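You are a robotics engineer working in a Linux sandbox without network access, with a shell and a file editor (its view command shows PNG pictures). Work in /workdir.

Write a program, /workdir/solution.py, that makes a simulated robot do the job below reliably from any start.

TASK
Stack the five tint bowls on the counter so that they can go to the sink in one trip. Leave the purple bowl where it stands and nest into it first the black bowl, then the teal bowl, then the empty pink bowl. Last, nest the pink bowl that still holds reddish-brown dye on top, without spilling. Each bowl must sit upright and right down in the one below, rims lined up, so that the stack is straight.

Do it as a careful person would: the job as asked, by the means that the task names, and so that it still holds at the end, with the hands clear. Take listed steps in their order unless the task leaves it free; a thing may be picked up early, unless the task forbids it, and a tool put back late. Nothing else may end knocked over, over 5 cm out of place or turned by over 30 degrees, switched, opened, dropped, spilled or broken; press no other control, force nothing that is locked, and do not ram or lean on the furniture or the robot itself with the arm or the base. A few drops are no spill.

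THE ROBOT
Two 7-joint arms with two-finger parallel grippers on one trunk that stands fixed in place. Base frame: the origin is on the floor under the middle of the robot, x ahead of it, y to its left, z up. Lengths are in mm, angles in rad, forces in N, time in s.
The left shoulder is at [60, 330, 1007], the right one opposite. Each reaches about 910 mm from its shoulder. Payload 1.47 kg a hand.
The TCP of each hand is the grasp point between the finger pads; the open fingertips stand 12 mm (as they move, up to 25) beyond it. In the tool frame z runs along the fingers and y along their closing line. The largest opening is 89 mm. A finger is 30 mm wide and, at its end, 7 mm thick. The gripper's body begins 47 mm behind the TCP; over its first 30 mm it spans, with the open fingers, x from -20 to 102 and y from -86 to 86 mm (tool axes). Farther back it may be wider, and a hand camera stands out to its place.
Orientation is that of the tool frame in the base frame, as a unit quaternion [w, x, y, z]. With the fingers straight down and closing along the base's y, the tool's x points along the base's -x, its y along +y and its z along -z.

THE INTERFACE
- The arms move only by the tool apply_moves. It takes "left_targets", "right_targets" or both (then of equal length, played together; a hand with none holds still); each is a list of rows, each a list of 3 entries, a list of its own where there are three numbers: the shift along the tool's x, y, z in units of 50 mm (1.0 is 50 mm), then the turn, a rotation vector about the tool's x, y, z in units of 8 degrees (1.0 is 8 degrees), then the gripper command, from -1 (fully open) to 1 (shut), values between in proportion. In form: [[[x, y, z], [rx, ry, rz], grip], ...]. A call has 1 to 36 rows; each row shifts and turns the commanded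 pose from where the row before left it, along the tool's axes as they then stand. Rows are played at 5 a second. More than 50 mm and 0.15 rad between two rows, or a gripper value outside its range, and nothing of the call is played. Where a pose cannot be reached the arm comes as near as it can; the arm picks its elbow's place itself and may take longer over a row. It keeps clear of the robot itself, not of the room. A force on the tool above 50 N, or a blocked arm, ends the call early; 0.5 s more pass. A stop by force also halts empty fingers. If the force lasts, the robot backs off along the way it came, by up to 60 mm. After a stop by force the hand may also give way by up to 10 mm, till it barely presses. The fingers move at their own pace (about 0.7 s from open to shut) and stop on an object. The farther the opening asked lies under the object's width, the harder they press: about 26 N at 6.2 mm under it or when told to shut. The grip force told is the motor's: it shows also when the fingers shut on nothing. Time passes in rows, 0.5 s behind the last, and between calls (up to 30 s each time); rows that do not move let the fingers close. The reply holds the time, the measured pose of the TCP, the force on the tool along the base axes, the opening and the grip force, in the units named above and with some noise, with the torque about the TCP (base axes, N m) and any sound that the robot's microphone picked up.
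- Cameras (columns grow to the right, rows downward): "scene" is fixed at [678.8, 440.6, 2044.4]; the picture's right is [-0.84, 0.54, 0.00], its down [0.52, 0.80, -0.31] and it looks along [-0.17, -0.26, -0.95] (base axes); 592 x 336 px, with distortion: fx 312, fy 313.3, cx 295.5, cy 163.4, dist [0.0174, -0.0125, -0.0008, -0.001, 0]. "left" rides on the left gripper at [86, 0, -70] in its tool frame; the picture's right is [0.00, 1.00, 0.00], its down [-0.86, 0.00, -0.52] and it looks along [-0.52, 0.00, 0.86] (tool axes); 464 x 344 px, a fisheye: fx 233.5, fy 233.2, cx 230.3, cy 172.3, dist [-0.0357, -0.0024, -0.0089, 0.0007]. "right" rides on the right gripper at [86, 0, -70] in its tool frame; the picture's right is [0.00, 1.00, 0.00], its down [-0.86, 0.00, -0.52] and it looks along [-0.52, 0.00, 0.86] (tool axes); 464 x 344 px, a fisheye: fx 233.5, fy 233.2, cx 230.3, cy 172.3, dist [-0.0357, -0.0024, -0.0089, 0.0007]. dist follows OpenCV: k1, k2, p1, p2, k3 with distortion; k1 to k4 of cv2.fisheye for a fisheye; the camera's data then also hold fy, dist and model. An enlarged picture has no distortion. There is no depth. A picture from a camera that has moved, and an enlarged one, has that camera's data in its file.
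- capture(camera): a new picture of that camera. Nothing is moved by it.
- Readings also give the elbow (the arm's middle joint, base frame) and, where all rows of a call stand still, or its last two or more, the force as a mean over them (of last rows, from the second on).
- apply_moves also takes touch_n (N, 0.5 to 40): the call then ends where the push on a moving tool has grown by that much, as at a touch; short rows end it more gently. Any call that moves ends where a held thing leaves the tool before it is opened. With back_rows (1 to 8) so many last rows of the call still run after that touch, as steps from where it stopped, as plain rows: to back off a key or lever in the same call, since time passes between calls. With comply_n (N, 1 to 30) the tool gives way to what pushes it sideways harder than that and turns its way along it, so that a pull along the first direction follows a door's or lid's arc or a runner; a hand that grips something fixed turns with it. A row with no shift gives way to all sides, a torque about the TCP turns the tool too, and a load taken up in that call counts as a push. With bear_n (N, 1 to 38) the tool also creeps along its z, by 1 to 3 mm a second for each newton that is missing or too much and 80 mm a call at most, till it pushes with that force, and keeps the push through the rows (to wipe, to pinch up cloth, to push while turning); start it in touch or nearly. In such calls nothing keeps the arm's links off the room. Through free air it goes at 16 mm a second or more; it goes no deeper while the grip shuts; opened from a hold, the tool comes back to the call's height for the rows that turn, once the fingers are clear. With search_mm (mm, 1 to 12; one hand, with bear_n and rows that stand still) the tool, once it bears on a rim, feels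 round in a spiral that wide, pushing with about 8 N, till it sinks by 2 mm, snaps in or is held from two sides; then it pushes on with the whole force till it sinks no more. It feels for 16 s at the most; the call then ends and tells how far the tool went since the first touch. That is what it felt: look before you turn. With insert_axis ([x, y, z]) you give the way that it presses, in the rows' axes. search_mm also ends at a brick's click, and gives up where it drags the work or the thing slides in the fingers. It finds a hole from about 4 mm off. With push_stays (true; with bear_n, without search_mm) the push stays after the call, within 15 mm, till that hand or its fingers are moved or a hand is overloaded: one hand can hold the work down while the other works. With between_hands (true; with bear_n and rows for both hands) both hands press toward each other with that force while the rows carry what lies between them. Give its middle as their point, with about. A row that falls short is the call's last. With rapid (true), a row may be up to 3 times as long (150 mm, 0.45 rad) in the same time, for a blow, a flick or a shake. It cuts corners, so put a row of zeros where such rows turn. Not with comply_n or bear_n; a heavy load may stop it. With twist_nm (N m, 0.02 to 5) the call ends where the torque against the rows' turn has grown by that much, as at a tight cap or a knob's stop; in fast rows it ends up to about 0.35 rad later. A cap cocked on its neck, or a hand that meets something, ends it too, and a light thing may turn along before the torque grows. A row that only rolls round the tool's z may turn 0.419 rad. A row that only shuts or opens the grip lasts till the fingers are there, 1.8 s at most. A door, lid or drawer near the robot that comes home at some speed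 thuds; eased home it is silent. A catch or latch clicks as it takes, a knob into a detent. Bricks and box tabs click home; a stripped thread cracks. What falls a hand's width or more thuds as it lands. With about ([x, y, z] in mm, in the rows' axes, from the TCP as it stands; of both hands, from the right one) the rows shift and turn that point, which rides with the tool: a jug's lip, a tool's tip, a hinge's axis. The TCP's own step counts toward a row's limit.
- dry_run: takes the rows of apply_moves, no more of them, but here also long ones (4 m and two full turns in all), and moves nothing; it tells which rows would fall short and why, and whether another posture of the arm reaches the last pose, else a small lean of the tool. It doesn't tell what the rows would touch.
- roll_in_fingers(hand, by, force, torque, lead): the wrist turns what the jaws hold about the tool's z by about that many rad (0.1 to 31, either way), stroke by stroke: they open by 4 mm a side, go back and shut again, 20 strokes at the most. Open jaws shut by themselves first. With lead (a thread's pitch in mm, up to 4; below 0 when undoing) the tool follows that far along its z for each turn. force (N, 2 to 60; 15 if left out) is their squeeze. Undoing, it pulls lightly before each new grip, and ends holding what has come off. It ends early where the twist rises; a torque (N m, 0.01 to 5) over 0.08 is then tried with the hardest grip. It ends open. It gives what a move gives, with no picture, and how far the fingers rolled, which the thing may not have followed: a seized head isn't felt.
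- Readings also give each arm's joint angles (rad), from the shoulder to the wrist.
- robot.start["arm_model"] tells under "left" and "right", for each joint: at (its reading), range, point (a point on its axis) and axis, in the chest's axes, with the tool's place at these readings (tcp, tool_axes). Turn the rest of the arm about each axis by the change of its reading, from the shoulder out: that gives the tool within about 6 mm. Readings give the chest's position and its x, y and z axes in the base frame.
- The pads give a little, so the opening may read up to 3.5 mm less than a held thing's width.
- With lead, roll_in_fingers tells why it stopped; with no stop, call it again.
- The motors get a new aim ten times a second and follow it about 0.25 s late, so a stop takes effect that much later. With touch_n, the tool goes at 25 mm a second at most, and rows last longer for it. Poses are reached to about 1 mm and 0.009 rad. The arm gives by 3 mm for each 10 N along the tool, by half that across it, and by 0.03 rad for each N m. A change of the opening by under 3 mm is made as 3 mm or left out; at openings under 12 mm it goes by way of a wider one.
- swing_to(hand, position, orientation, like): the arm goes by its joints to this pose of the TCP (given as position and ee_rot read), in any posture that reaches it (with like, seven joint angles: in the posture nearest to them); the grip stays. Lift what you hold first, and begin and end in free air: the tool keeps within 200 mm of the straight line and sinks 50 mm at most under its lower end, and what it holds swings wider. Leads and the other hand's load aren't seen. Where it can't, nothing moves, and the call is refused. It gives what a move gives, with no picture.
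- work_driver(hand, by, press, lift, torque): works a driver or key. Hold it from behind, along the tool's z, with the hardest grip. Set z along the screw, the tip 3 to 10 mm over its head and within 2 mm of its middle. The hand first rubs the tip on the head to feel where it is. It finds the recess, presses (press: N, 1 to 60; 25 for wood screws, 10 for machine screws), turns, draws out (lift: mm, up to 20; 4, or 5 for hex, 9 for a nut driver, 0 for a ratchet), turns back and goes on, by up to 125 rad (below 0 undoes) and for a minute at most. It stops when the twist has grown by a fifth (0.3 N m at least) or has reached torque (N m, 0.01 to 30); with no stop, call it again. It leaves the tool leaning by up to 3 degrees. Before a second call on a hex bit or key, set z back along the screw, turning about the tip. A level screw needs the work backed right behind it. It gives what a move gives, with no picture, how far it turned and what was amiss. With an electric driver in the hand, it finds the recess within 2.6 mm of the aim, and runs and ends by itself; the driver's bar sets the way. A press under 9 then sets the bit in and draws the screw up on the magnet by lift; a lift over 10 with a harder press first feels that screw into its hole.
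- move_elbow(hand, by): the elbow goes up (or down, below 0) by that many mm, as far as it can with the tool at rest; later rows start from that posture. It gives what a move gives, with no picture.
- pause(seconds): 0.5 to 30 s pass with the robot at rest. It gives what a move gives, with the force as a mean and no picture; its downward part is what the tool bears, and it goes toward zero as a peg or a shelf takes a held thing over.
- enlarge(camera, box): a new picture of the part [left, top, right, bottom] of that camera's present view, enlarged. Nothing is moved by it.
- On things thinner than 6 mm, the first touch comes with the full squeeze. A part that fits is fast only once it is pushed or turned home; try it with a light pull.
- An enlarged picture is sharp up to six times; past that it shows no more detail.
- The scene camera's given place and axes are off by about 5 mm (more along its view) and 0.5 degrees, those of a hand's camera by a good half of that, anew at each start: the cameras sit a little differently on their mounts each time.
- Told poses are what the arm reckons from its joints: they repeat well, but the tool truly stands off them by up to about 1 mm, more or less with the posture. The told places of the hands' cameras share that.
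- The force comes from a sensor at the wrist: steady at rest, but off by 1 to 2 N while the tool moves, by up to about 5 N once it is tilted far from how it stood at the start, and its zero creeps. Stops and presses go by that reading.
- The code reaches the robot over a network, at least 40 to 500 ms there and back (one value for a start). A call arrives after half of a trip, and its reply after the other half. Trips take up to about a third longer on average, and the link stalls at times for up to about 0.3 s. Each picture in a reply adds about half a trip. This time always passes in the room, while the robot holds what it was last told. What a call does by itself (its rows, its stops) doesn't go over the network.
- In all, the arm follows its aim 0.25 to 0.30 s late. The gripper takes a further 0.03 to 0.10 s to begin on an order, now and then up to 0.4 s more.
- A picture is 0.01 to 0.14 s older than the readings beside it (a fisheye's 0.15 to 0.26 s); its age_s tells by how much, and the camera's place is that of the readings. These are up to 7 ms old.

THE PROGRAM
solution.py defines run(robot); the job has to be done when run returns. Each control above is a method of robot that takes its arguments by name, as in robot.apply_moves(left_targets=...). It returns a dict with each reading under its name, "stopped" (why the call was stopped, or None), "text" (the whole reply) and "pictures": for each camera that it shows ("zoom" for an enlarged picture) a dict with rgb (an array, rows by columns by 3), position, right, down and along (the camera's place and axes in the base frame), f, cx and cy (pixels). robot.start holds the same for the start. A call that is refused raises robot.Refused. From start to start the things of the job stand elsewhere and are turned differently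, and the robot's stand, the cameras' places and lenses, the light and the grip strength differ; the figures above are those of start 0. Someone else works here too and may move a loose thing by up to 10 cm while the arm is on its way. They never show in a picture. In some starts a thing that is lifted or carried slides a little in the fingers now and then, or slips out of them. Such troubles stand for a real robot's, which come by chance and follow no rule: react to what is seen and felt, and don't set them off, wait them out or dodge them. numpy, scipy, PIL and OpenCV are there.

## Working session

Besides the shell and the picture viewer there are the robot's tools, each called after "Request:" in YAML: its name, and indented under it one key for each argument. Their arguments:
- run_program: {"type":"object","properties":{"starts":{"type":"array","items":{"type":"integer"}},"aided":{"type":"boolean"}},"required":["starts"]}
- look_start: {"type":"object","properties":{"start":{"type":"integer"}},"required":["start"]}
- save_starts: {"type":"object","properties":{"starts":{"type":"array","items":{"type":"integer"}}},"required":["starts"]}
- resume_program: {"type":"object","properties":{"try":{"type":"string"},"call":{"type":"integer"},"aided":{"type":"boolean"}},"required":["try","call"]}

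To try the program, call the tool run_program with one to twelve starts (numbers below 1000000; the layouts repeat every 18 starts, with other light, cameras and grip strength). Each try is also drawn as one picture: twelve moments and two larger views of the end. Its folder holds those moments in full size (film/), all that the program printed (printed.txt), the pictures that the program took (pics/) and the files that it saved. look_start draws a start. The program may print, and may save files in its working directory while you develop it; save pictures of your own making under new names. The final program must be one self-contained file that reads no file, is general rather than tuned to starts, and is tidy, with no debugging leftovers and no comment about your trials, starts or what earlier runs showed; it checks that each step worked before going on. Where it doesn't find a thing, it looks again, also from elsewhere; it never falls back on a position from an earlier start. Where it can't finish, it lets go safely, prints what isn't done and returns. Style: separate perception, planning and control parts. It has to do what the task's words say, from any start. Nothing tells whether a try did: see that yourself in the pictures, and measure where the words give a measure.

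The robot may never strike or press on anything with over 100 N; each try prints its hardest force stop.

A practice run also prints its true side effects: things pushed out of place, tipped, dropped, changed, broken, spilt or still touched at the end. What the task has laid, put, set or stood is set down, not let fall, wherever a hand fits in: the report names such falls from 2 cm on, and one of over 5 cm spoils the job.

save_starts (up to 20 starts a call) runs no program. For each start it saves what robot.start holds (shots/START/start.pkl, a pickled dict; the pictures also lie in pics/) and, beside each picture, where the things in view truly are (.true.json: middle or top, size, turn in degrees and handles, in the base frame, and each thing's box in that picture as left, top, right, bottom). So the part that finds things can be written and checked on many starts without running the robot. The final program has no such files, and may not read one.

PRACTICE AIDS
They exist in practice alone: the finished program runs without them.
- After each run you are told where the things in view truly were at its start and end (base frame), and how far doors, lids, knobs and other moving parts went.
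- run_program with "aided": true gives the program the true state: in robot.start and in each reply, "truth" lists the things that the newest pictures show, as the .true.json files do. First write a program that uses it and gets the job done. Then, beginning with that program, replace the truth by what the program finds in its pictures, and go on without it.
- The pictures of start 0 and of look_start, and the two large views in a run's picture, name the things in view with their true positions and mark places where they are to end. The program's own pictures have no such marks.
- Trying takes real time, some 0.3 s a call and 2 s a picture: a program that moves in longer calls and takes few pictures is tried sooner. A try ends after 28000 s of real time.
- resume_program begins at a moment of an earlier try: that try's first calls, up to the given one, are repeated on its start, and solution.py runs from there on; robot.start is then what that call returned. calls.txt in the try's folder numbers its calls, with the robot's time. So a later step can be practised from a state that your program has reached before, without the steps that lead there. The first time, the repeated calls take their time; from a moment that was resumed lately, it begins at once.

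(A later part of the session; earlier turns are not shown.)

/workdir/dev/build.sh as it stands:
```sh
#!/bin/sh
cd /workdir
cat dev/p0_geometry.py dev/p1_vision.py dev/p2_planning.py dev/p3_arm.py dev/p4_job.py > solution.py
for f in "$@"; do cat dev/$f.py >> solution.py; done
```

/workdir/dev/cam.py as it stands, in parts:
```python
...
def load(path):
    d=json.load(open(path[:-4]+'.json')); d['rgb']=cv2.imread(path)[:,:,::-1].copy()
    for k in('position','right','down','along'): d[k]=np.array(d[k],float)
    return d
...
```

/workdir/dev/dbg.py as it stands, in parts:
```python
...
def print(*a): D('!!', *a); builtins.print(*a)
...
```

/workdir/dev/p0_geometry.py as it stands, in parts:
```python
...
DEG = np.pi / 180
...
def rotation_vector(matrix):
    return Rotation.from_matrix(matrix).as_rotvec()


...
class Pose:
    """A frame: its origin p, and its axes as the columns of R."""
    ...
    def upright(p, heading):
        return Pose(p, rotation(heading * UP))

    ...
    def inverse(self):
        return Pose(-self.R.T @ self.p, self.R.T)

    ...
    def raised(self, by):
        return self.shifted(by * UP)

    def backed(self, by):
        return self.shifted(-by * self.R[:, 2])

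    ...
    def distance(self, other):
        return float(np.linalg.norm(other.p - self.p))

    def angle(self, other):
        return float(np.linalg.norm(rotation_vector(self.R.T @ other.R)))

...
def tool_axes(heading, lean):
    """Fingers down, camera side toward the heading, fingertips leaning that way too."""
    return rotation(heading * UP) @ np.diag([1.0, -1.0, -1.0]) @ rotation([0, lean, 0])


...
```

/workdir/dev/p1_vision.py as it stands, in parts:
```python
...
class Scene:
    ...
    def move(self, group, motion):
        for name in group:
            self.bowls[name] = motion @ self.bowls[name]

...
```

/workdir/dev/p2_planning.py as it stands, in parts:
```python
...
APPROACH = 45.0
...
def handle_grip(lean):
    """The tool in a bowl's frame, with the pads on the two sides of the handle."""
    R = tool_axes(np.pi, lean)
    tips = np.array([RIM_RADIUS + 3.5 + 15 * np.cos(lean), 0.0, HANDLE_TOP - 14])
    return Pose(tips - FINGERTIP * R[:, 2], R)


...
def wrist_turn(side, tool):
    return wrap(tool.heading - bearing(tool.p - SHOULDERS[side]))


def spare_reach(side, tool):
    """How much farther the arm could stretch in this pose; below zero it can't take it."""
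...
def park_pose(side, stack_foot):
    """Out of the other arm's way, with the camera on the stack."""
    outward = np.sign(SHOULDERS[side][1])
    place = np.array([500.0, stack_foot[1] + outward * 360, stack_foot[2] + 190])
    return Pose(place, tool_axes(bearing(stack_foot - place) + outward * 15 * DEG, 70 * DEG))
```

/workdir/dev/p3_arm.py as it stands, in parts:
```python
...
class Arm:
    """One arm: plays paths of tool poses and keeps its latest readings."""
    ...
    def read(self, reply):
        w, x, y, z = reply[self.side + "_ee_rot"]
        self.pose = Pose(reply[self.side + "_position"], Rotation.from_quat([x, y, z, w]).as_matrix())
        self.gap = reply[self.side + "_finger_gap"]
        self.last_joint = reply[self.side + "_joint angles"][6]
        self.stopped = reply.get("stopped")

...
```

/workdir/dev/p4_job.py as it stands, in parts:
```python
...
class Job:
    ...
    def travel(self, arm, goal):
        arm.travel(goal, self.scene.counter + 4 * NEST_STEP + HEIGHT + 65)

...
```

```bash
cd /workdir; grep -v "^      pic" runs/009_start0/dbg.txt | grep -v "stack seen" | tail -60 | cut -c1-170; for s in 12 13 6; do echo == $s; grep -E "SLID|Trying|STACK|NOT|MOVED|end|calibrate" runs/009_start$s/dbg.txt | cut -c1-200; done
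```

```text
== teal right Turn -150 20
   approach teal err [-0.7 -1.2 -0.9] 1.9 tilt 0.0/0
   gap 7.5
      stop: stopped in row 4 (right hand): the force on the tool changed [528.9 -48.9 964.7] [0.3 0.1 0.9] 7.5
   turned teal err [-0.7 -1.4 -0.9] 1.1 tilt 0.0/0
== teal right Pick 0 45
   approach teal err [-1.2 -0.  -0.9] 0.4 tilt 0.0/0
   gap 24.1
   hold  teal err [-0.9 -1.4 -0.5] -0.9 tilt 0.0/0 lean 45.0 z 7.8
   hold  teal err [-0.1 -0.5 -1.3] -0.8 tilt 0.4/0 lean 45.0 z 15.1
   hold  teal err [-0.5 -0.7 -1.1] -0.4 tilt 0.4/0 lean 45.0 z 77.3
   hold  teal err [-0.7 -0.1 -1.3] 0.0 tilt 0.2/0 lean 45.0 z 88.1
   hold  teal err [-0.6 -0.8 -0.4] -0.8 tilt 0.1/0 lean 45.0 z 88.0
   hold  teal err [-1.3 -0.6 -0.5] 0.1 tilt 0.2/0 lean 45.0 z 87.9
   over black err [ 0.5 -0.1 -1.4] -0.2 tilt 0.0/0 rel 36
   hold  teal err [-1.3 -1.  -0.9] -0.4 tilt 0.4/0 lean 45.0 z 23.5
      stop: stopped in row 9 (right hand): the force on the tool changed [606.2  68.  991.2] [0.4 0.3 0.1] 24.1
   hold  teal err [-1.  -0.2 -0.8] -0.3 tilt 0.4/1 lean 45.0 z 13.6
   in stack True teal err [-0.3  0.5  0.2] 0.4 tilt 1.3/2 [ 0.9  0.5 14.5] [-1.3 -0.  57.3]
   STACK [('purple', [0.0, 0.0, 0.0], 0), ('black', [0.5, -0.3, 14.0], 0), ('teal', [0.2, -0.4, 27.0], 2)]
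== pink left Turn 120 20
   approach pink err [-0.5 -0.8 -0.9] -0.3 tilt 0.0/0
   gap 4.8
   turned pink err [ 1.1 -1.3 -0.9] -1.3 tilt 0.0/0
== pink left Pick 0 45
   approach pink err [ 0.6 -0.4 -0.9] -0.6 tilt 0.0/0
   gap 24.1
   hold  pink err [ 0.7 -0.4 -1.9] -0.6 tilt 0.0/0 lean 44.8 z -7.0
   hold  pink err [ 0.4 -0.4 -1. ] -0.3 tilt 0.3/0 lean 44.8 z 2.9
   hold  pink err [-0.2 -0.8 -1.9] -0.3 tilt 0.3/0 lean 44.8 z 63.0
   hold  pink err [ 0.  -1.2 -1.3] -1.0 tilt 0.2/0 lean 44.8 z 87.6
   hold  pink err [-0.2 -1.4 -1.1] -0.1 tilt 0.4/1 lean 44.8 z 89.7
   hold  pink err [ 0.4 -0.9 -1.6] -0.3 tilt 0.3/0 lean 44.8 z 88.2
   over teal err [-0.3  0.5 -0.9] -0.2 tilt 0.0/2 rel -72
   hold  pink err [-0.1 -0.3 -1. ] -0.2 tilt 0.4/0 lean 44.8 z 22.8
      stop: stopped in row 9 (left hand): the force on the tool changed  [ 609.7  186.1 1007.3] [-0.1  0.3  0.7] 24.1
   hold  pink err [ 0.1 -1.  -1.6] -0.8 tilt 0.2/0 lean 44.8 z 14.3
   in stack True pink err [ 0.5 -0.8 -1.7] -0.7 tilt 0.7/1 [ 1.6  0.2 14.1] [-0.5 -0.5 57.3]
   STACK [('purple', [0.0, 0.0, 0.0], 0), ('black', [0.5, -0.3, 14.0], 0), ('teal', [0.2, -0.4, 28.0], 1), ('pink', [-0.0, 0.1, 42.0], 1)]
== dye right Pick 0 45
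!! Trying again: the right arm fell short of its aim.
== dye right Pick 0 45
!! Trying again: the right arm fell short of its aim.
== dye right Pick 0 45
!! Trying again: the right arm fell short of its aim.
== dye right Pick 0 45
!! Trying again: the right arm fell short of its aim.
== dye right Pick 0 45
!! Trying again: the right arm fell short of its aim.
== dye right Pick 0 45
!! Trying again: the right arm fell short of its aim.
== dye right Pick 0 45
!! Trying again: the right arm fell short of its aim.
!! Trying again: the right arm refused a move: row 1 steps farther than a row can; nothing moved.
!! Trying again: the right arm refused a move: row 1 steps farther than a row can; nothing moved.
!! Trying again: the right arm refused a move: row 1 steps farther than a row can; nothing moved.
!! Trying again: the right arm refused a move: row 1 steps farther than a row can; nothing moved.
!! Trying again: the right arm refused a move: row 1 steps farther than a row can; nothing moved.
!! Not done: the dye bowl couldn't be nested. Still to nest: dye.
end 401.7
== 12
calibrate True 903.9 set()
      MOVED? black left [-3.3 -0.4  0. ] 0 black err [-0.4  0.  -1.1] -6.0 tilt 0.0/0
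   STACK [('purple', [0.0, 0.0, 0.0], 0), ('black', [-0.2, -0.1, 14.0], 0)]
      MOVED? teal right [1.7 3.4 0. ] 0 teal err [-0.7  1.  -1.1] -3.4 tilt 0.0/0
   STACK [('purple', [0.0, 0.0, 0.0], 0), ('black', [-0.4, -0.4, 13.0], 2), ('teal', [0.2, -0.4, 28.0], 0)]
      MOVED? pink left [-2.7  3.5  0. ] 0 pink err [-0.6  1.4 -1.1] 1.4 tilt 0.0/0
   hold SLID pink err [-2.  -1.6 -0.2] -0.7 tilt 1.9/2 lean 46.4 z 20.9
   STACK [('purple', [0.0, 0.0, 0.0], 0), ('black', [-0.4, -0.4, 13.0], 2), ('teal', [-0.8, -0.4, 28.0], 1), ('pink', [-0.5, -0.3, 42.0], 0)]
      MOVED? dye right [2.4 2.  0. ] 0 dye err [-0.3  1.2 -1.1] -7.3 tilt 0.0/0
   STACK [('purple', [0.0, 0.0, 0.0], 0), ('black', [-0.4, 0.6, 13.0], 2), ('teal', [-0.8, -0.4, 27.0], 2), ('pink', [-0.5, -0.3, 42.0], 3), ('dye', [-0.8, -1.4, 55.0], 1)]
end 331.1
== 13
calibrate True 904.7 set()
   STACK [('purple', [0.0, 0.0, 0.0], 0), ('black', [-0.5, -0.3, 13.0], 1)]
   STACK [('purple', [0.0, 0.0, 0.0], 0), ('black', [-0.5, -0.3, 14.0], 1), ('teal', [-0.7, -0.7, 28.0], 1)]
   hold SLID pink err [ 0.5 -0.5 -1.8] -0.2 tilt 1.6/2 lean 43.7 z 13.5
   STACK [('purple', [0.0, 0.0, 0.0], 0), ('black', [-0.5, 1.0, 13.0], 2), ('teal', [-0.7, 0.3, 27.0], 4), ('pink', [-1.4, 0.6, 41.0], 2)]
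   hold SLID dye err [-2.5  0.8 -0.5] 0.4 tilt 3.6/4 lean 48.8 z -14.7
   hold SLID dye err [-2.9 -0.1 -1.8] 0.5 tilt 4.4/6 lean 53.2 z 81.0
   STACK [('purple', [0.0, 0.0, 0.0], 0), ('black', [0.5, -0.3, 13.0], 2), ('teal', [-0.7, -0.7, 27.0], 3), ('pink', [-0.4, -0.4, 42.0], 1), ('dye', [-0.8, -0.4, 56.0], 1)]
end 423.7
== 6
calibrate True 903.9 set()
      MOVED? black left [2.1 4.2 0. ] 0 black err [ 1.4  1.  -1.1] -5.7 tilt 0.0/0
   STACK [('purple', [0.0, 0.0, 0.0], 0), ('black', [0.5, -0.1, 14.0], 1)]
   STACK [('purple', [0.0, 0.0, 0.0], 0), ('black', [0.5, -0.1, 13.0], 1), ('teal', [0.4, -0.4, 28.0], 0)]
   STACK [('purple', [0.0, 0.0, 0.0], 0), ('black', [-0.5, -0.1, 13.0], 2), ('teal', [-0.6, -0.4, 27.0], 3), ('pink', [-1.5, -0.0, 42.0], 1)]
   STACK [('purple', [0.0, 0.0, 0.0], 0), ('black', [-0.5, -0.1, 13.0], 2), ('teal', [-1.6, -0.4, 27.0], 3), ('pink', [-1.5, -1.0, 41.0], 1), ('dye', [-1.6, -1.4, 56.0], 1)]
end 375.8
```

View /workdir/runs/009_start0/film.png

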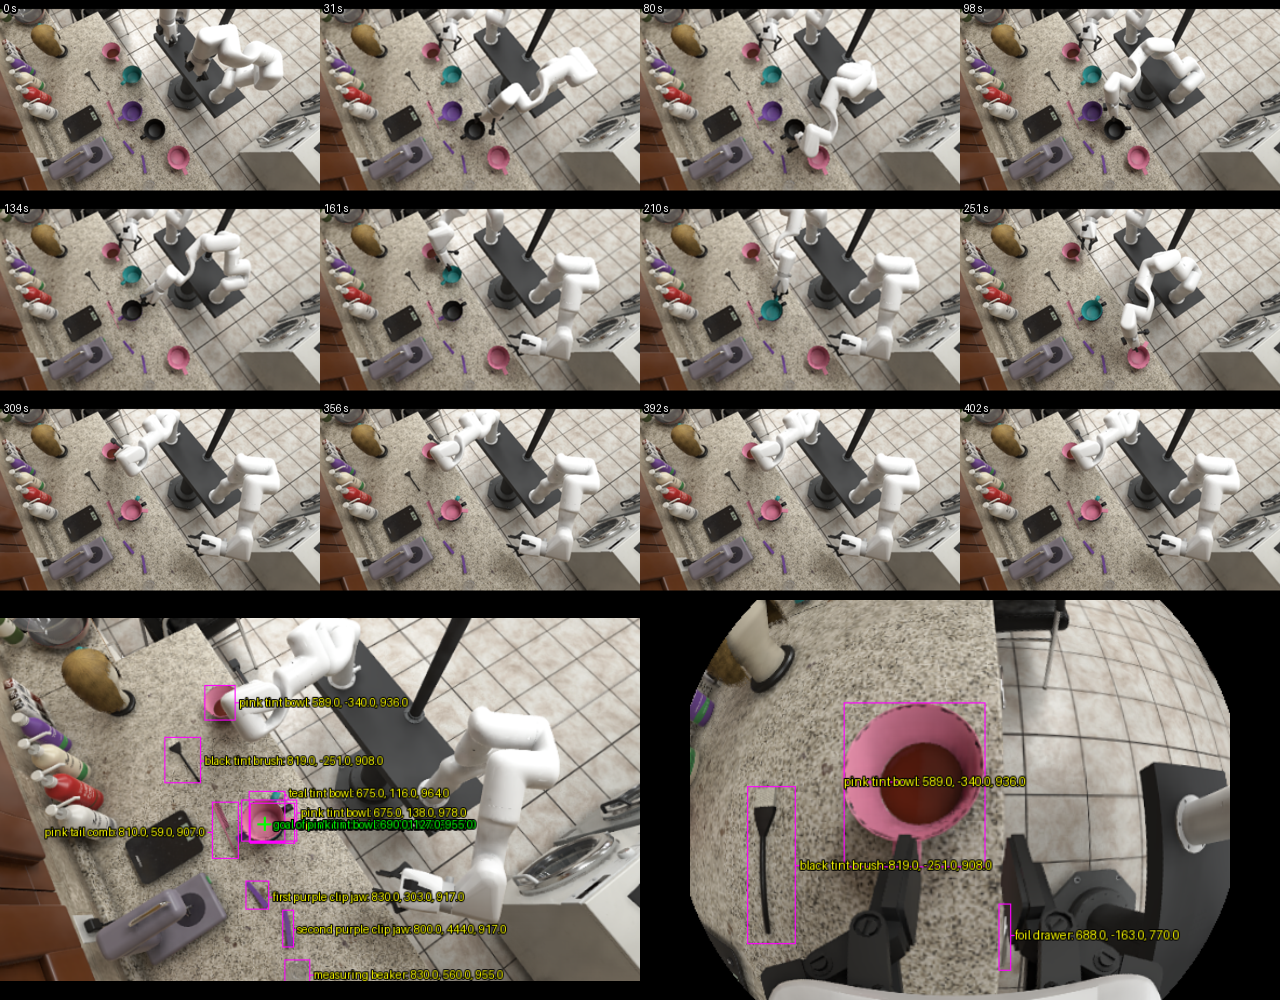

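```bash
cd /workdir; sed -n '150,185p' runs/009_start0/calls.txt; grep -n -B3 -A3 "== dye" runs/009_start0/dbg.txt | head -30; python3 - <<'E'
import pickle,numpy as np
s=pickle.load(open('shots/0/start.pkl','rb'))
for side in ('left','right'):
    m=s['arm_model'][side]
    print(side, m.keys() if isinstance(m,dict) else type(m))
    print(m)
E
grep -h "in stack" runs/009_*/dbg.txt | cut -c1-140
```

```text
150 282.4 s capture
151 282.5 s capture
152 283.8 s apply_moves
153 287.6 s apply_moves
154 287.7 s capture
155 288.9 s apply_moves
156 291.4 s apply_moves
157 291.4 s capture
158 292.9 s apply_moves
159 294.9 s apply_moves
160 294.9 s capture
161 295.1 s capture
162 298.6 s apply_moves
163 303.4 s apply_moves
164 306.5 s apply_moves
165 307.9 s apply_moves
166 308.8 s apply_moves
167 308.9 s capture
168 313.5 s apply_moves
169 313.6 s capture
170 317.9 s apply_moves
171 319.3 s apply_moves
172 320.2 s apply_moves
173 320.3 s capture
174 325.1 s apply_moves
175 325.2 s capture
176 329.8 s apply_moves
177 331.1 s apply_moves
178 332.1 s apply_moves
179 332.2 s capture
180 337.1 s apply_moves
181 337.1 s capture
182 341.4 s apply_moves
183 342.8 s apply_moves
184 343.8 s apply_moves
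185 343.8 s capture
151-   STACK [('purple', [0.0, 0.0, 0.0], 0), ('black', [0.5, -0.3, 14.0], 0), ('teal', [0.2, -0.4, 28.0], 1), ('pink', [-0.0, 0.1, 42.0], 1)]
152-      pic 62 scene t=294.9
153-      stack seen scene purple err [ 0.5 -0.7 -0.9] -0.2 tilt 0.0/?
154:== dye right Pick 0 45
155-!! Trying again: the right arm fell short of its aim.
156-      pic 63 scene t=308.8
157-      stack seen scene purple err [ 0.5 -0.7 -0.9] -0.2 tilt 0.0/?
158-      pic 64 right t=313.5
159:== dye right Pick 0 45
160-!! Trying again: the right arm fell short of its aim.
161-      pic 65 scene t=320.2
162-      stack seen scene purple err [ 0.5 -0.7 -0.9] -0.2 tilt 0.0/?
163-      pic 66 right t=325.1
164:== dye right Pick 0 45
165-!! Trying again: the right arm fell short of its aim.
166-      pic 67 scene t=332.1
167-      stack seen scene purple err [ 0.5 -0.7 -0.9] -0.2 tilt 0.0/?
168-      pic 68 right t=337.1
169:== dye right Pick 0 45
170-!! Trying again: the right arm fell short of its aim.
171-      pic 69 scene t=343.8
172-      stack seen scene purple err [ 0.5 -0.7 -0.9] -0.2 tilt 0.0/?
173-      pic 70 right t=348.7
174:== dye right Pick 0 45
175-!! Trying again: the right arm fell short of its aim.
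176-      pic 71 scene t=355.5
177-      stack seen scene purple err [ 0.5 -0.7 -0.9] -0.2 tilt 0.0/?
178-      pic 72 right t=360.4
179:== dye right Pick 0 45
180-!! Trying again: the right arm fell short of its aim.
left dict_keys(['at', 'range', 'point', 'axis', 'slides', 'tcp', 'tool_axes'])
{'at': [0.96831, -0.37245, -0.33982, 1.41913, -0.13858, 2.07136, -2.55813], 'range': [[-3.05433, 3.05433], [-2.02458, 2.05949], [-3.05433, 3.05433], [-0.05236, 3.15905], [-3.05433, 3.05433], [-1.65806, 3.10669], [-3.05433, 3.05433]], 'point': [[60.0, 330.0, 0.0], [60.0, 330.0, 0.0], [-0.4, 417.8, 272.9], [40.1, 389.8, 290.9], [266.1, 253.5, 522.6], [266.1, 253.5, 522.6], [329.5, 211.6, 425.6]], 'axis': [[0.0, 0.0, -1.0], [0.8239, 0.5667, 0.0], [0.2062, -0.2998, -0.9315], [0.6009, 0.79, -0.1213], [-0.7322, 0.4833, -0.4798], [0.5509, 0.8346, -0.0001], [0.0001, 0.0, 1.0]], 'slides': [False, False, False, False, False, False, False], 'tcp': [329.5, 211.6, 275.8], 'tool_axes': [[-1.0, 0.0001, 0.0001], [0.0001, 1.0, 0.0], [-0.0001, 0.0, -1.0]]}
right dict_keys(['at', 'range', 'point', 'axis', 'slides', 'tcp', 'tool_axes'])
{'at': [0.85224, -0.15865, -0.01798, 1.3994, -0.00384, 1.90154, -2.30733], 'range': [[-3.05433, 3.05433], [-2.02458, 2.05949], [-3.05433, 3.05433], [-0.05236, 3.15905], [-3.05433, 3.05433], [-1.65806, 3.10669], [-3.05433, 3.05433]], 'point': [[60.0, -330.0, 0.0], [60.0, -330.0, 0.0], [29.5, -364.8, 289.3], [64.4, -326.4, 297.6], [265.5, -105.3, 481.9], [265.5, -105.3, 481.9], [316.6, -49.2, 384.9]], 'axis': [[0.0, 0.0, 1.0], [-0.7527, 0.6583, 0.0], [-0.104, -0.1189, 0.9874], [-0.741, 0.6715, 0.0028], [0.636, 0.7004, 0.324], [-0.7401, 0.6725, -0.0009], [0.0002, -0.0011, -1.0]], 'slides': [False, False, False, False, False, False, False], 'tcp': [316.6, -49.3, 235.1],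 'tool_axes': [[-1.0, 0.001, -0.0002], [0.001, 1.0, -0.0011], [0.0002, -0.0011, -1.0]]}
   in stack True black err [ 0.5 -0.1 -1.6] -0.6 tilt 0.4/0 [-0.3  0.  13.2] [-0.4 -0.3 57.3]
   in stack True teal err [-0.3  0.5  0.2] 0.4 tilt 1.3/2 [ 0.9  0.5 14.5] [-1.3 -0.  57.3]
   in stack True pink err [ 0.5 -0.8 -1.7] -0.7 tilt 0.7/1 [ 1.6  0.2 14.1] [-0.5 -0.5 57.3]
   in stack True black err [-2.2 -0.4  0.9] -0.7 tilt 2.3/0 [-0.7 -0.2 16.1] [ 2.   1.  57.3]
   in stack True teal err [-0.6  1.2  0.2] 0.9 tilt 1.9/0 [-0.  -0.7 15.8] [-1.2  1.4 57.3]
   in stack True pink err [ 0.1 -1.4 -0.5] 0.6 tilt 1.4/0 [ 1.1 -1.5 15.6] [-1.4  0.  57.3]
   in stack True dye err [ 0.5  2.1 -0.1] -0.3 tilt 1.1/1 [ 0.1  1.3 15.5] [-1.1 -0.1 57.3]
   in stack True black err [-0.3  0.3 -0.3] 0.6 tilt 1.3/1 [ 0.1  0.8 13. ] [-1.2 -0.5 57.3]
   in stack True teal err [-0.8  1.7 -0. ] 0.0 tilt 0.7/1 [ 0.3  1.  14.8] [-0.7 -0.1 57.3]
   in stack True pink err [-0.1  0.1 -0.6] 0.6 tilt 2.2/2 [ 0.  -1.4 13.8] [-2.2  0.  57.3]
   in stack True dye err [-0.9  1.6 -0.3] -0.5 tilt 1.5/1 [-0.3  0.5 15.5] [-1.4  0.5 57.3]
   in stack True black err [ 0.9  1.4 -0.8] -0.0 tilt 0.5/1 [-0.   1.1 14.3] [ 0.5 -0.1 57.3]
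   in stack True teal err [ 0.6  0.9 -1.5] 0.5 tilt 1.1/0 [-0.5 -0.8 14.2] [-0.9  0.6 57.3]
   in stack True pink err [ 2.9  0.6 -1.3] 0.4 tilt 1.3/1 [ 0.4  0.1 14.8] [-1.2  0.2 57.3]
   in stack True dye err [ 0.8  1.8 -1.8] -0.1 tilt 0.7/1 [-1.2 -0.1 14.8] [-0.7 -0.1 57.3]
```

```bash
cd /workdir; cat > dev/diag1.py <<'E'

def run(robot):
    np.set_printoptions(precision=2,suppress=True)
    print(robot.start['text'][:1500])
    arm=Arm(robot,'right')
    goal=(Pose.upright([589.6,-358.5,905],92*DEG)@handle_grip(45*DEG)).backed(APPROACH)
    print('goal',goal.p,arm.pose.p,arm.pose.angle(goal)/DEG, wrist_turn('right',goal)/DEG, spare_reach('right',goal))
    step=arm.pose.inverse()@goal
    r=robot.dry_run(right_targets=[[(step.p/50).tolist(),(rotation_vector(step.R)/(8*DEG)).tolist(),0]])
    print(r['text']); print({k:v for k,v in r.items() if k not in('text',)})
    for by in (-60,120):
        r=robot.move_elbow(hand='right',by=by); arm.read(r); print(r['text'][:200], r['right_joint angles'], r['right_elbow'])
        step=arm.pose.inverse()@goal
        r=robot.dry_run(right_targets=[[(step.p/50).tolist(),(rotation_vector(step.R)/(8*DEG)).tolist(),0]]); print(r['text'])
E
dev/build.sh diag1
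```

```text
(no output)
```

Request:
resume_program:
  try: "009_start0"
  call: 164

```text
start 0: the program ran to its end; ended at 308 s after 5 calls; force stops 0; side effects: none; picture: runs/010_start0/film.png
truly, at the start (base frame, mm): black tint bowl middle [649.0, 304.0, 936.0], turned 0.0 degrees; purple tint bowl top [690.0, 124.0, 909.0], turned 0.0 degrees; teal tint bowl middle [575.0, -101.0, 936.0], turned 14.0 degrees; black bowl top [630.0, 304.0, 909.0], turned 0.0 degrees; pink tint bowl middle [602.0, 541.0, 936.0], turned 82.0 degrees; teal bowl top [557.0, -106.0, 909.0], turned 14.0 degrees; pink tint bowl middle [589.0, -340.0, 936.0], turned 92.0 degrees; pink tint bowl top [599.0, 523.0, 909.0], turned 82.0 degrees
truly, at the end (base frame, mm): black tint bowl middle [672.0, 127.0, 950.0], turned 179.0 degrees; purple tint bowl top [690.0, 127.0, 909.0], turned -1.0 degrees; teal tint bowl middle [675.0, 116.0, 964.0], turned -145.0 degrees; black bowl top [690.0, 127.0, 923.0], turned 179.0 degrees; pink tint bowl middle [675.0, 138.0, 978.0], turned 144.0 degrees; teal bowl top [690.0, 127.0, 937.0], turned -145.0 degrees; pink tint bowl middle [589.0, -340.0, 936.0], turned 92.0 degrees; pink tint bowl top [690.0, 127.0, 952.0], turned 144.0 degrees; black tint brush middle [819.0, -251.0, 908.0], turned -86.0 degrees; foil drawer middle [688.0, -163.0, 770.0], slid to 0.0 (shut 0.0, open 352.0); second purple clip jaw middle [800.0, 444.0, 917.0], turned to -0.0 degrees (shut 0.0, open 28.0); measuring beaker middle [830.0, 560.0, 955.0], turned -90.0 degrees; pink tail comb middle [810.0, 59.0, 907.0], turned -95.0 degrees; purple tint bowl middle [709.0, 126.0, 936.0], turned -1.0 degrees; first purple clip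 jaw middle [830.0, 303.0, 917.0], turned to -0.0 degrees (shut 0.0, open 28.0); purple sectioning clip middle [830.0, 302.0, 910.0], turned -80.0 degrees
truly, parts that move: foil drawer slides from 0 (shut) to 352 (open) mm: 0 at the start, 0 to 0 on the way, 0 at the end; second purple clip jaw turns from 0 (shut) to 28 (open) degrees: -0 at the start, -0 to -0 on the way, -0 at the end; first purple clip jaw turns from 0 (shut) to 28 (open) degrees: -0 at the start, -0 to -0 on the way, -0 at the end; tint drawer slides from 0 (shut) to 352 (open) mm: 0 at the start, 0 to 0 on the way, 0 at the end; top roller drawer slides from 0 (shut) to 352 (open) mm: 0 at the start, 0 to 0 on the way, 0 at the end; color mixer start button slides from 0 (shut) to 3 (open) mm: -0 at the start, -0 to -0 on the way, -0 at the end
clock: 306.5
left_position: [501.4, 486.7, 1094.8]
left_ee_rot: [0.232, 0.751, -0.329, 0.524]
left_force: [-0.2, 0.6, 0.0]
left_wrist_torque: [-0.05, -0.02, -0.02]
left_finger_gap: 38.0
left_gripper_force: 0.0
left_joint angles: [1.756, 0.099, -2.623, 2.136, 1.244, 1.541, -2.068]
left_elbow: [88.7, 341.2, 1303.0]
right_position: [570.2, -230.2, 1082.5]
right_ee_rot: [0.235, 0.746, -0.525, 0.335]
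right_force: [0.2, 0.7, -0.3]
right_wrist_torque: [-0.1, 0.01, -0.03]
right_finger_gap: 52.0
right_gripper_force: 0.0
right_joint angles: [-2.426, -0.979, 2.36, 0.567, 2.927, -1.656, -1.702]
right_elbow: [283.9, -184.8, 1139.9]
right hand out of reach, approached as far as the arm can: row 12 (row 12: joint 5, 6 at its end (1 is at the shoulder); short by 4.0 mm and 0.052 rad)
right joints allow a turn about the tool's z of: [4.712, -1.396]
chest position: [0.2, -0.3, 1007.0]
chest axes: [[1.0, 0.0, -0.0001], [0.0, 1.0, 0.0001], [0.0001, -0.0001, 1.0]]
goal [ 585.02 -227.48  997.5 ] [ 570.2 -230.2 1082.5] 18.060480094964873 -99.04939215579095 93.94027966592398
right hand would fall short: row 1 (row 1: joint 5, 6 at its end (1 is at the shoulder); short by 76.0 mm and 0.279 rad; another posture of the arm reaches the last pose)
{'stopped': None, 'right hand would fall short': 'row 1 (row 1: joint 5, 6 at its end (1 is at the shoulder); short by 76.0 mm and 0.279 rad; another posture of the arm reaches the last pose)', 'pictures': {}}
clock: 307.4
left_position: [501.3, 486.8, 1094.8]
left_ee_rot: [0.232, 0.751, -0.329, 0.524]
left_force: [-0.3, 0.5, -0.1]
left_wrist_torque: [-0.06, -0.03, -0.01]
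left_finger_gap: 38.0
left_gripper_ [-2.426, -0.979, 2.36, 0.567, 2.927, -1.656, -1.702] [283.0, -185.1, 1138.9]
right hand would fall short: row 1 (row 1: joint 5, 6 at its end (1 is at the shoulder); short by 76.0 mm and 0.279 rad; another posture of the arm reaches the last pose)
clock: 308.4
left_position: [501.3, 486.8, 1094.8]
left_ee_rot: [0.232, 0.751, -0.329, 0.524]
left_force: [-0.3, 0.6, 0.0]
left_wrist_torque: [-0.05, -0.03, -0.01]
left_finger_gap: 38.0
left_gripper_f [-2.426, -0.979, 2.36, 0.567, 2.927, -1.656, -1.702] [283.0, -185.1, 1138.9]
right hand would fall short: row 1 (row 1: joint 5, 6 at its end (1 is at the shoulder); short by 76.0 mm and 0.279 rad; another posture of the arm reaches the last pose)
```

```bash
cd /workdir; cat > dev/diag1.py <<'E'

def run(robot):
    np.set_printoptions(precision=2,suppress=True)
    arm=Arm(robot,'right')
    def swing(pose,like):
        x,y,z,w=Rotation.from_matrix(pose.R).as_quat()
        try:
            r=robot.swing_to(hand=arm.side,position=pose.p.tolist(),orientation=[w,x,y,z],like=like); arm.read(r)
            print('swing',r['clock'],r['stopped'],arm.pose.distance(pose),r[arm.side+'_joint angles'],r[arm.side+'_elbow'], [l for l in r['text'].split('\n') if not l.startswith(('left_','right_','chest','clock'))])
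        except robot.Refused as e: print('refused',e)
    def show(tag):
        r=robot.pause(seconds=0.5); print(tag,r['clock'],r[arm.side+'_joint angles'],r[arm.side+'_elbow'])
    home=Pose([400,-330,1220],tool_axes(np.pi,0))
    arm.move(arm.pose.raised(100)); show('raised')
    swing(home,[0,-0.2,0,1.5,0,1.8,-3.0])
    home=Pose([420,-330,1200],tool_axes(0,20*DEG))
    swing(home,[0,0,0,1.7,0,1.2,0])
    goal=(Pose.upright([589.6,-358.5,905],92*DEG)@handle_grip(45*DEG)).backed(APPROACH)
    arm.travel(goal,1084); show('goal')
    for k in range(2):
        arm.travel(park_pose('right',np.array([690,127,905.])),1084); show('park')
        try: arm.travel(goal,1084)
        except Trouble as t: print(t)
        show('goal')
    arm=Arm(robot,'left')
    swing(Pose([420,330,1200],tool_axes(0,20*DEG)),[0,0,0,1.7,0,1.2,0])
    arm.travel(park_pose('left',np.array([690,127,905.])),1084); show('park')
E
dev/build.sh diag1
```

```text
(no output)
```

Request:
resume_program:
  try: "009_start0"
  call: 164

```text
start 0: the program crashed; ended at 307 s after 1 calls; force stops 0; side effects: none; picture: runs/011_start0/film.png
truly, at the start (base frame, mm): black tint bowl middle [649.0, 304.0, 936.0], turned 0.0 degrees; purple tint bowl top [690.0, 124.0, 909.0], turned 0.0 degrees; teal tint bowl middle [575.0, -101.0, 936.0], turned 14.0 degrees; black bowl top [630.0, 304.0, 909.0], turned 0.0 degrees; pink tint bowl middle [602.0, 541.0, 936.0], turned 82.0 degrees; teal bowl top [557.0, -106.0, 909.0], turned 14.0 degrees; pink tint bowl middle [589.0, -340.0, 936.0], turned 92.0 degrees; pink tint bowl top [599.0, 523.0, 909.0], turned 82.0 degrees
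truly, at the end (base frame, mm): black tint bowl middle [672.0, 127.0, 950.0], turned 179.0 degrees; purple tint bowl top [690.0, 127.0, 909.0], turned -1.0 degrees; teal tint bowl middle [675.0, 116.0, 964.0], turned -145.0 degrees; black bowl top [690.0, 127.0, 923.0], turned 179.0 degrees; pink tint bowl middle [675.0, 138.0, 978.0], turned 144.0 degrees; teal bowl top [690.0, 127.0, 937.0], turned -145.0 degrees; pink tint bowl middle [589.0, -340.0, 936.0], turned 92.0 degrees; pink tint bowl top [690.0, 127.0, 952.0], turned 144.0 degrees; black tint brush middle [819.0, -251.0, 908.0], turned -86.0 degrees; foil drawer middle [688.0, -163.0, 770.0], slid to 0.0 (shut 0.0, open 352.0); second purple clip jaw middle [800.0, 444.0, 917.0], turned to -0.0 degrees (shut 0.0, open 28.0); purple sectioning clip middle [799.0, 442.0, 910.0], turned -110.0 degrees; measuring beaker middle [830.0, 560.0, 955.0], turned -90.0 degrees; pink tail comb middle [810.0, 59.0, 907.0], turned -95.0 degrees; purple tint bowl middle [709.0, 126.0, 936.0], turned -1.0 degrees; first purple clip jaw middle [830.0, 303.0, 917.0], turned to -0.0 degrees (shut 0.0, open 28.0)
truly, parts that move: foil drawer slides from 0 (shut) to 352 (open) mm: 0 at the start, 0 to 0 on the way, 0 at the end; second purple clip jaw turns from 0 (shut) to 28 (open) degrees: -0 at the start, -0 to -0 on the way, -0 at the end; first purple clip jaw turns from 0 (shut) to 28 (open) degrees: -0 at the start, -0 to -0 on the way, -0 at the end
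Traceback (most recent call last):
  File "solution.py", line 1331, in run
    arm.move(arm.pose.raised(100)); show('raised')
    ~~~~~~~~^^^^^^^^^^^^^^^^^^^^^^
  File "solution.py", line 971, in move
    self.follow([goal], speed)
    ~~~~~~~~~~~^^^^^^^^^^^^^^^
  File "solution.py", line 968, in follow
    raise Trouble(f"the {self.side} arm fell short of its aim")
<run_path>.Trouble: the right arm fell short of its aim
```

```bash
cd /workdir; sed -i "s/    arm.move(arm.pose.raised(100)); show('raised')/    show('stuck')/; s/    swing(home,\[0,-0.2,0,1.5,0,1.8,-3.0\])//" dev/diag1.py; dev/build.sh diag1
```

```text
(no output)
```

Request:
resume_program:
  try: "009_start0"
  call: 164

```text
start 0: the program ran to its end; ended at 373 s after 19 calls; force stops 0; side effects: none; picture: runs/012_start0/film.png
truly, at the start (base frame, mm): black tint bowl middle [649.0, 304.0, 936.0], turned 0.0 degrees; purple tint bowl top [690.0, 124.0, 909.0], turned 0.0 degrees; teal tint bowl middle [575.0, -101.0, 936.0], turned 14.0 degrees; black bowl top [630.0, 304.0, 909.0], turned 0.0 degrees; pink tint bowl middle [602.0, 541.0, 936.0], turned 82.0 degrees; teal bowl top [557.0, -106.0, 909.0], turned 14.0 degrees; pink tint bowl middle [589.0, -340.0, 936.0], turned 92.0 degrees; pink tint bowl top [599.0, 523.0, 909.0], turned 82.0 degrees
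truly, at the end (base frame, mm): black tint bowl middle [672.0, 127.0, 950.0], turned 179.0 degrees; purple tint bowl top [690.0, 127.0, 909.0], turned -1.0 degrees; teal tint bowl middle [675.0, 116.0, 964.0], turned -145.0 degrees; black bowl top [690.0, 127.0, 923.0], turned 179.0 degrees; pink tint bowl middle [675.0, 138.0, 978.0], turned 144.0 degrees; teal bowl top [690.0, 127.0, 937.0], turned -145.0 degrees; pink tint bowl middle [589.0, -340.0, 936.0], turned 92.0 degrees; pink tint bowl top [690.0, 127.0, 952.0], turned 144.0 degrees; foil drawer middle [688.0, -163.0, 770.0], slid to 0.0 (shut 0.0, open 352.0); black tint brush middle [819.0, -251.0, 908.0], turned -86.0 degrees; pink tail comb middle [810.0, 59.0, 907.0], turned -95.0 degrees; second purple clip jaw middle [800.0, 444.0, 917.0], turned to -0.0 degrees (shut 0.0, open 28.0); purple sectioning clip middle [799.0, 442.0, 910.0], turned -110.0 degrees; measuring beaker middle [830.0, 560.0, 955.0], turned -90.0 degrees; purple tint bowl middle [709.0, 126.0, 936.0], turned -1.0 degrees; first purple clip jaw middle [830.0, 303.0, 917.0], turned to -0.0 degrees (shut 0.0, open 28.0)
truly, parts that move: foil drawer slides from 0 (shut) to 352 (open) mm: 0 at the start, 0 to 0 on the way, 0 at the end; second purple clip jaw turns from 0 (shut) to 28 (open) degrees: -0 at the start, -0 to -0 on the way, -0 at the end; first purple clip jaw turns from 0 (shut) to 28 (open) degrees: -0 at the start, -0 to -0 on the way, -0 at the end; tint drawer slides from 0 (shut) to 352 (open) mm: 0 at the start, 0 to 0 on the way, 0 at the end; color scale tare button slides from 0 (shut) to 2 (open) mm: -0 at the start, -0 to -0 on the way, -0 at the end; top perm drawer slides from 0 (shut) to 352 (open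) mm: 0 at the start, 0 to 0 on the way, 0 at the end
stuck 307.5 [-2.426, -0.979, 2.36, 0.567, 2.927, -1.656, -1.702] [283.0, -184.9, 1138.9]
swing 312.6 None 0.6999999999999237 [0.002, -0.602, -0.002, 2.025, 0.0, 1.372, 0.0] [-62.8, -330.1, 1277.9] []
goal 320.0 [-0.112, 0.569, 0.845, 1.473, -1.009, 1.836, 2.313] [251.0, -312.0, 1234.9]
park 330.7 [-0.33, -0.07, -0.045, 2.36, -1.609, -1.065, 0.923] [89.9, -343.1, 1303.2]
goal 341.3 [-0.108, 0.581, 0.846, 1.461, -1.016, 1.847, 2.309] [253.1, -311.0, 1233.2]
park 352.0 [-0.246, -0.068, -0.129, 2.349, -1.623, -1.065, 0.937] [89.1, -344.0, 1303.0]
goal 363.0 [-0.161, 0.614, 0.937, 1.461, -1.061, 1.88, 2.33] [258.9, -319.0, 1228.1]
swing 366.7 None 0.6557438524302105 [0.0, -0.606, 0.002, 2.025, -0.003, 1.37, 0.007] [-63.0, 330.0, 1277.9] []
park 372.6 [0.846, -0.967, -1.285, 2.239, 0.319, 0.841, -1.478] [-56.1, 538.1, 1186.0]
```

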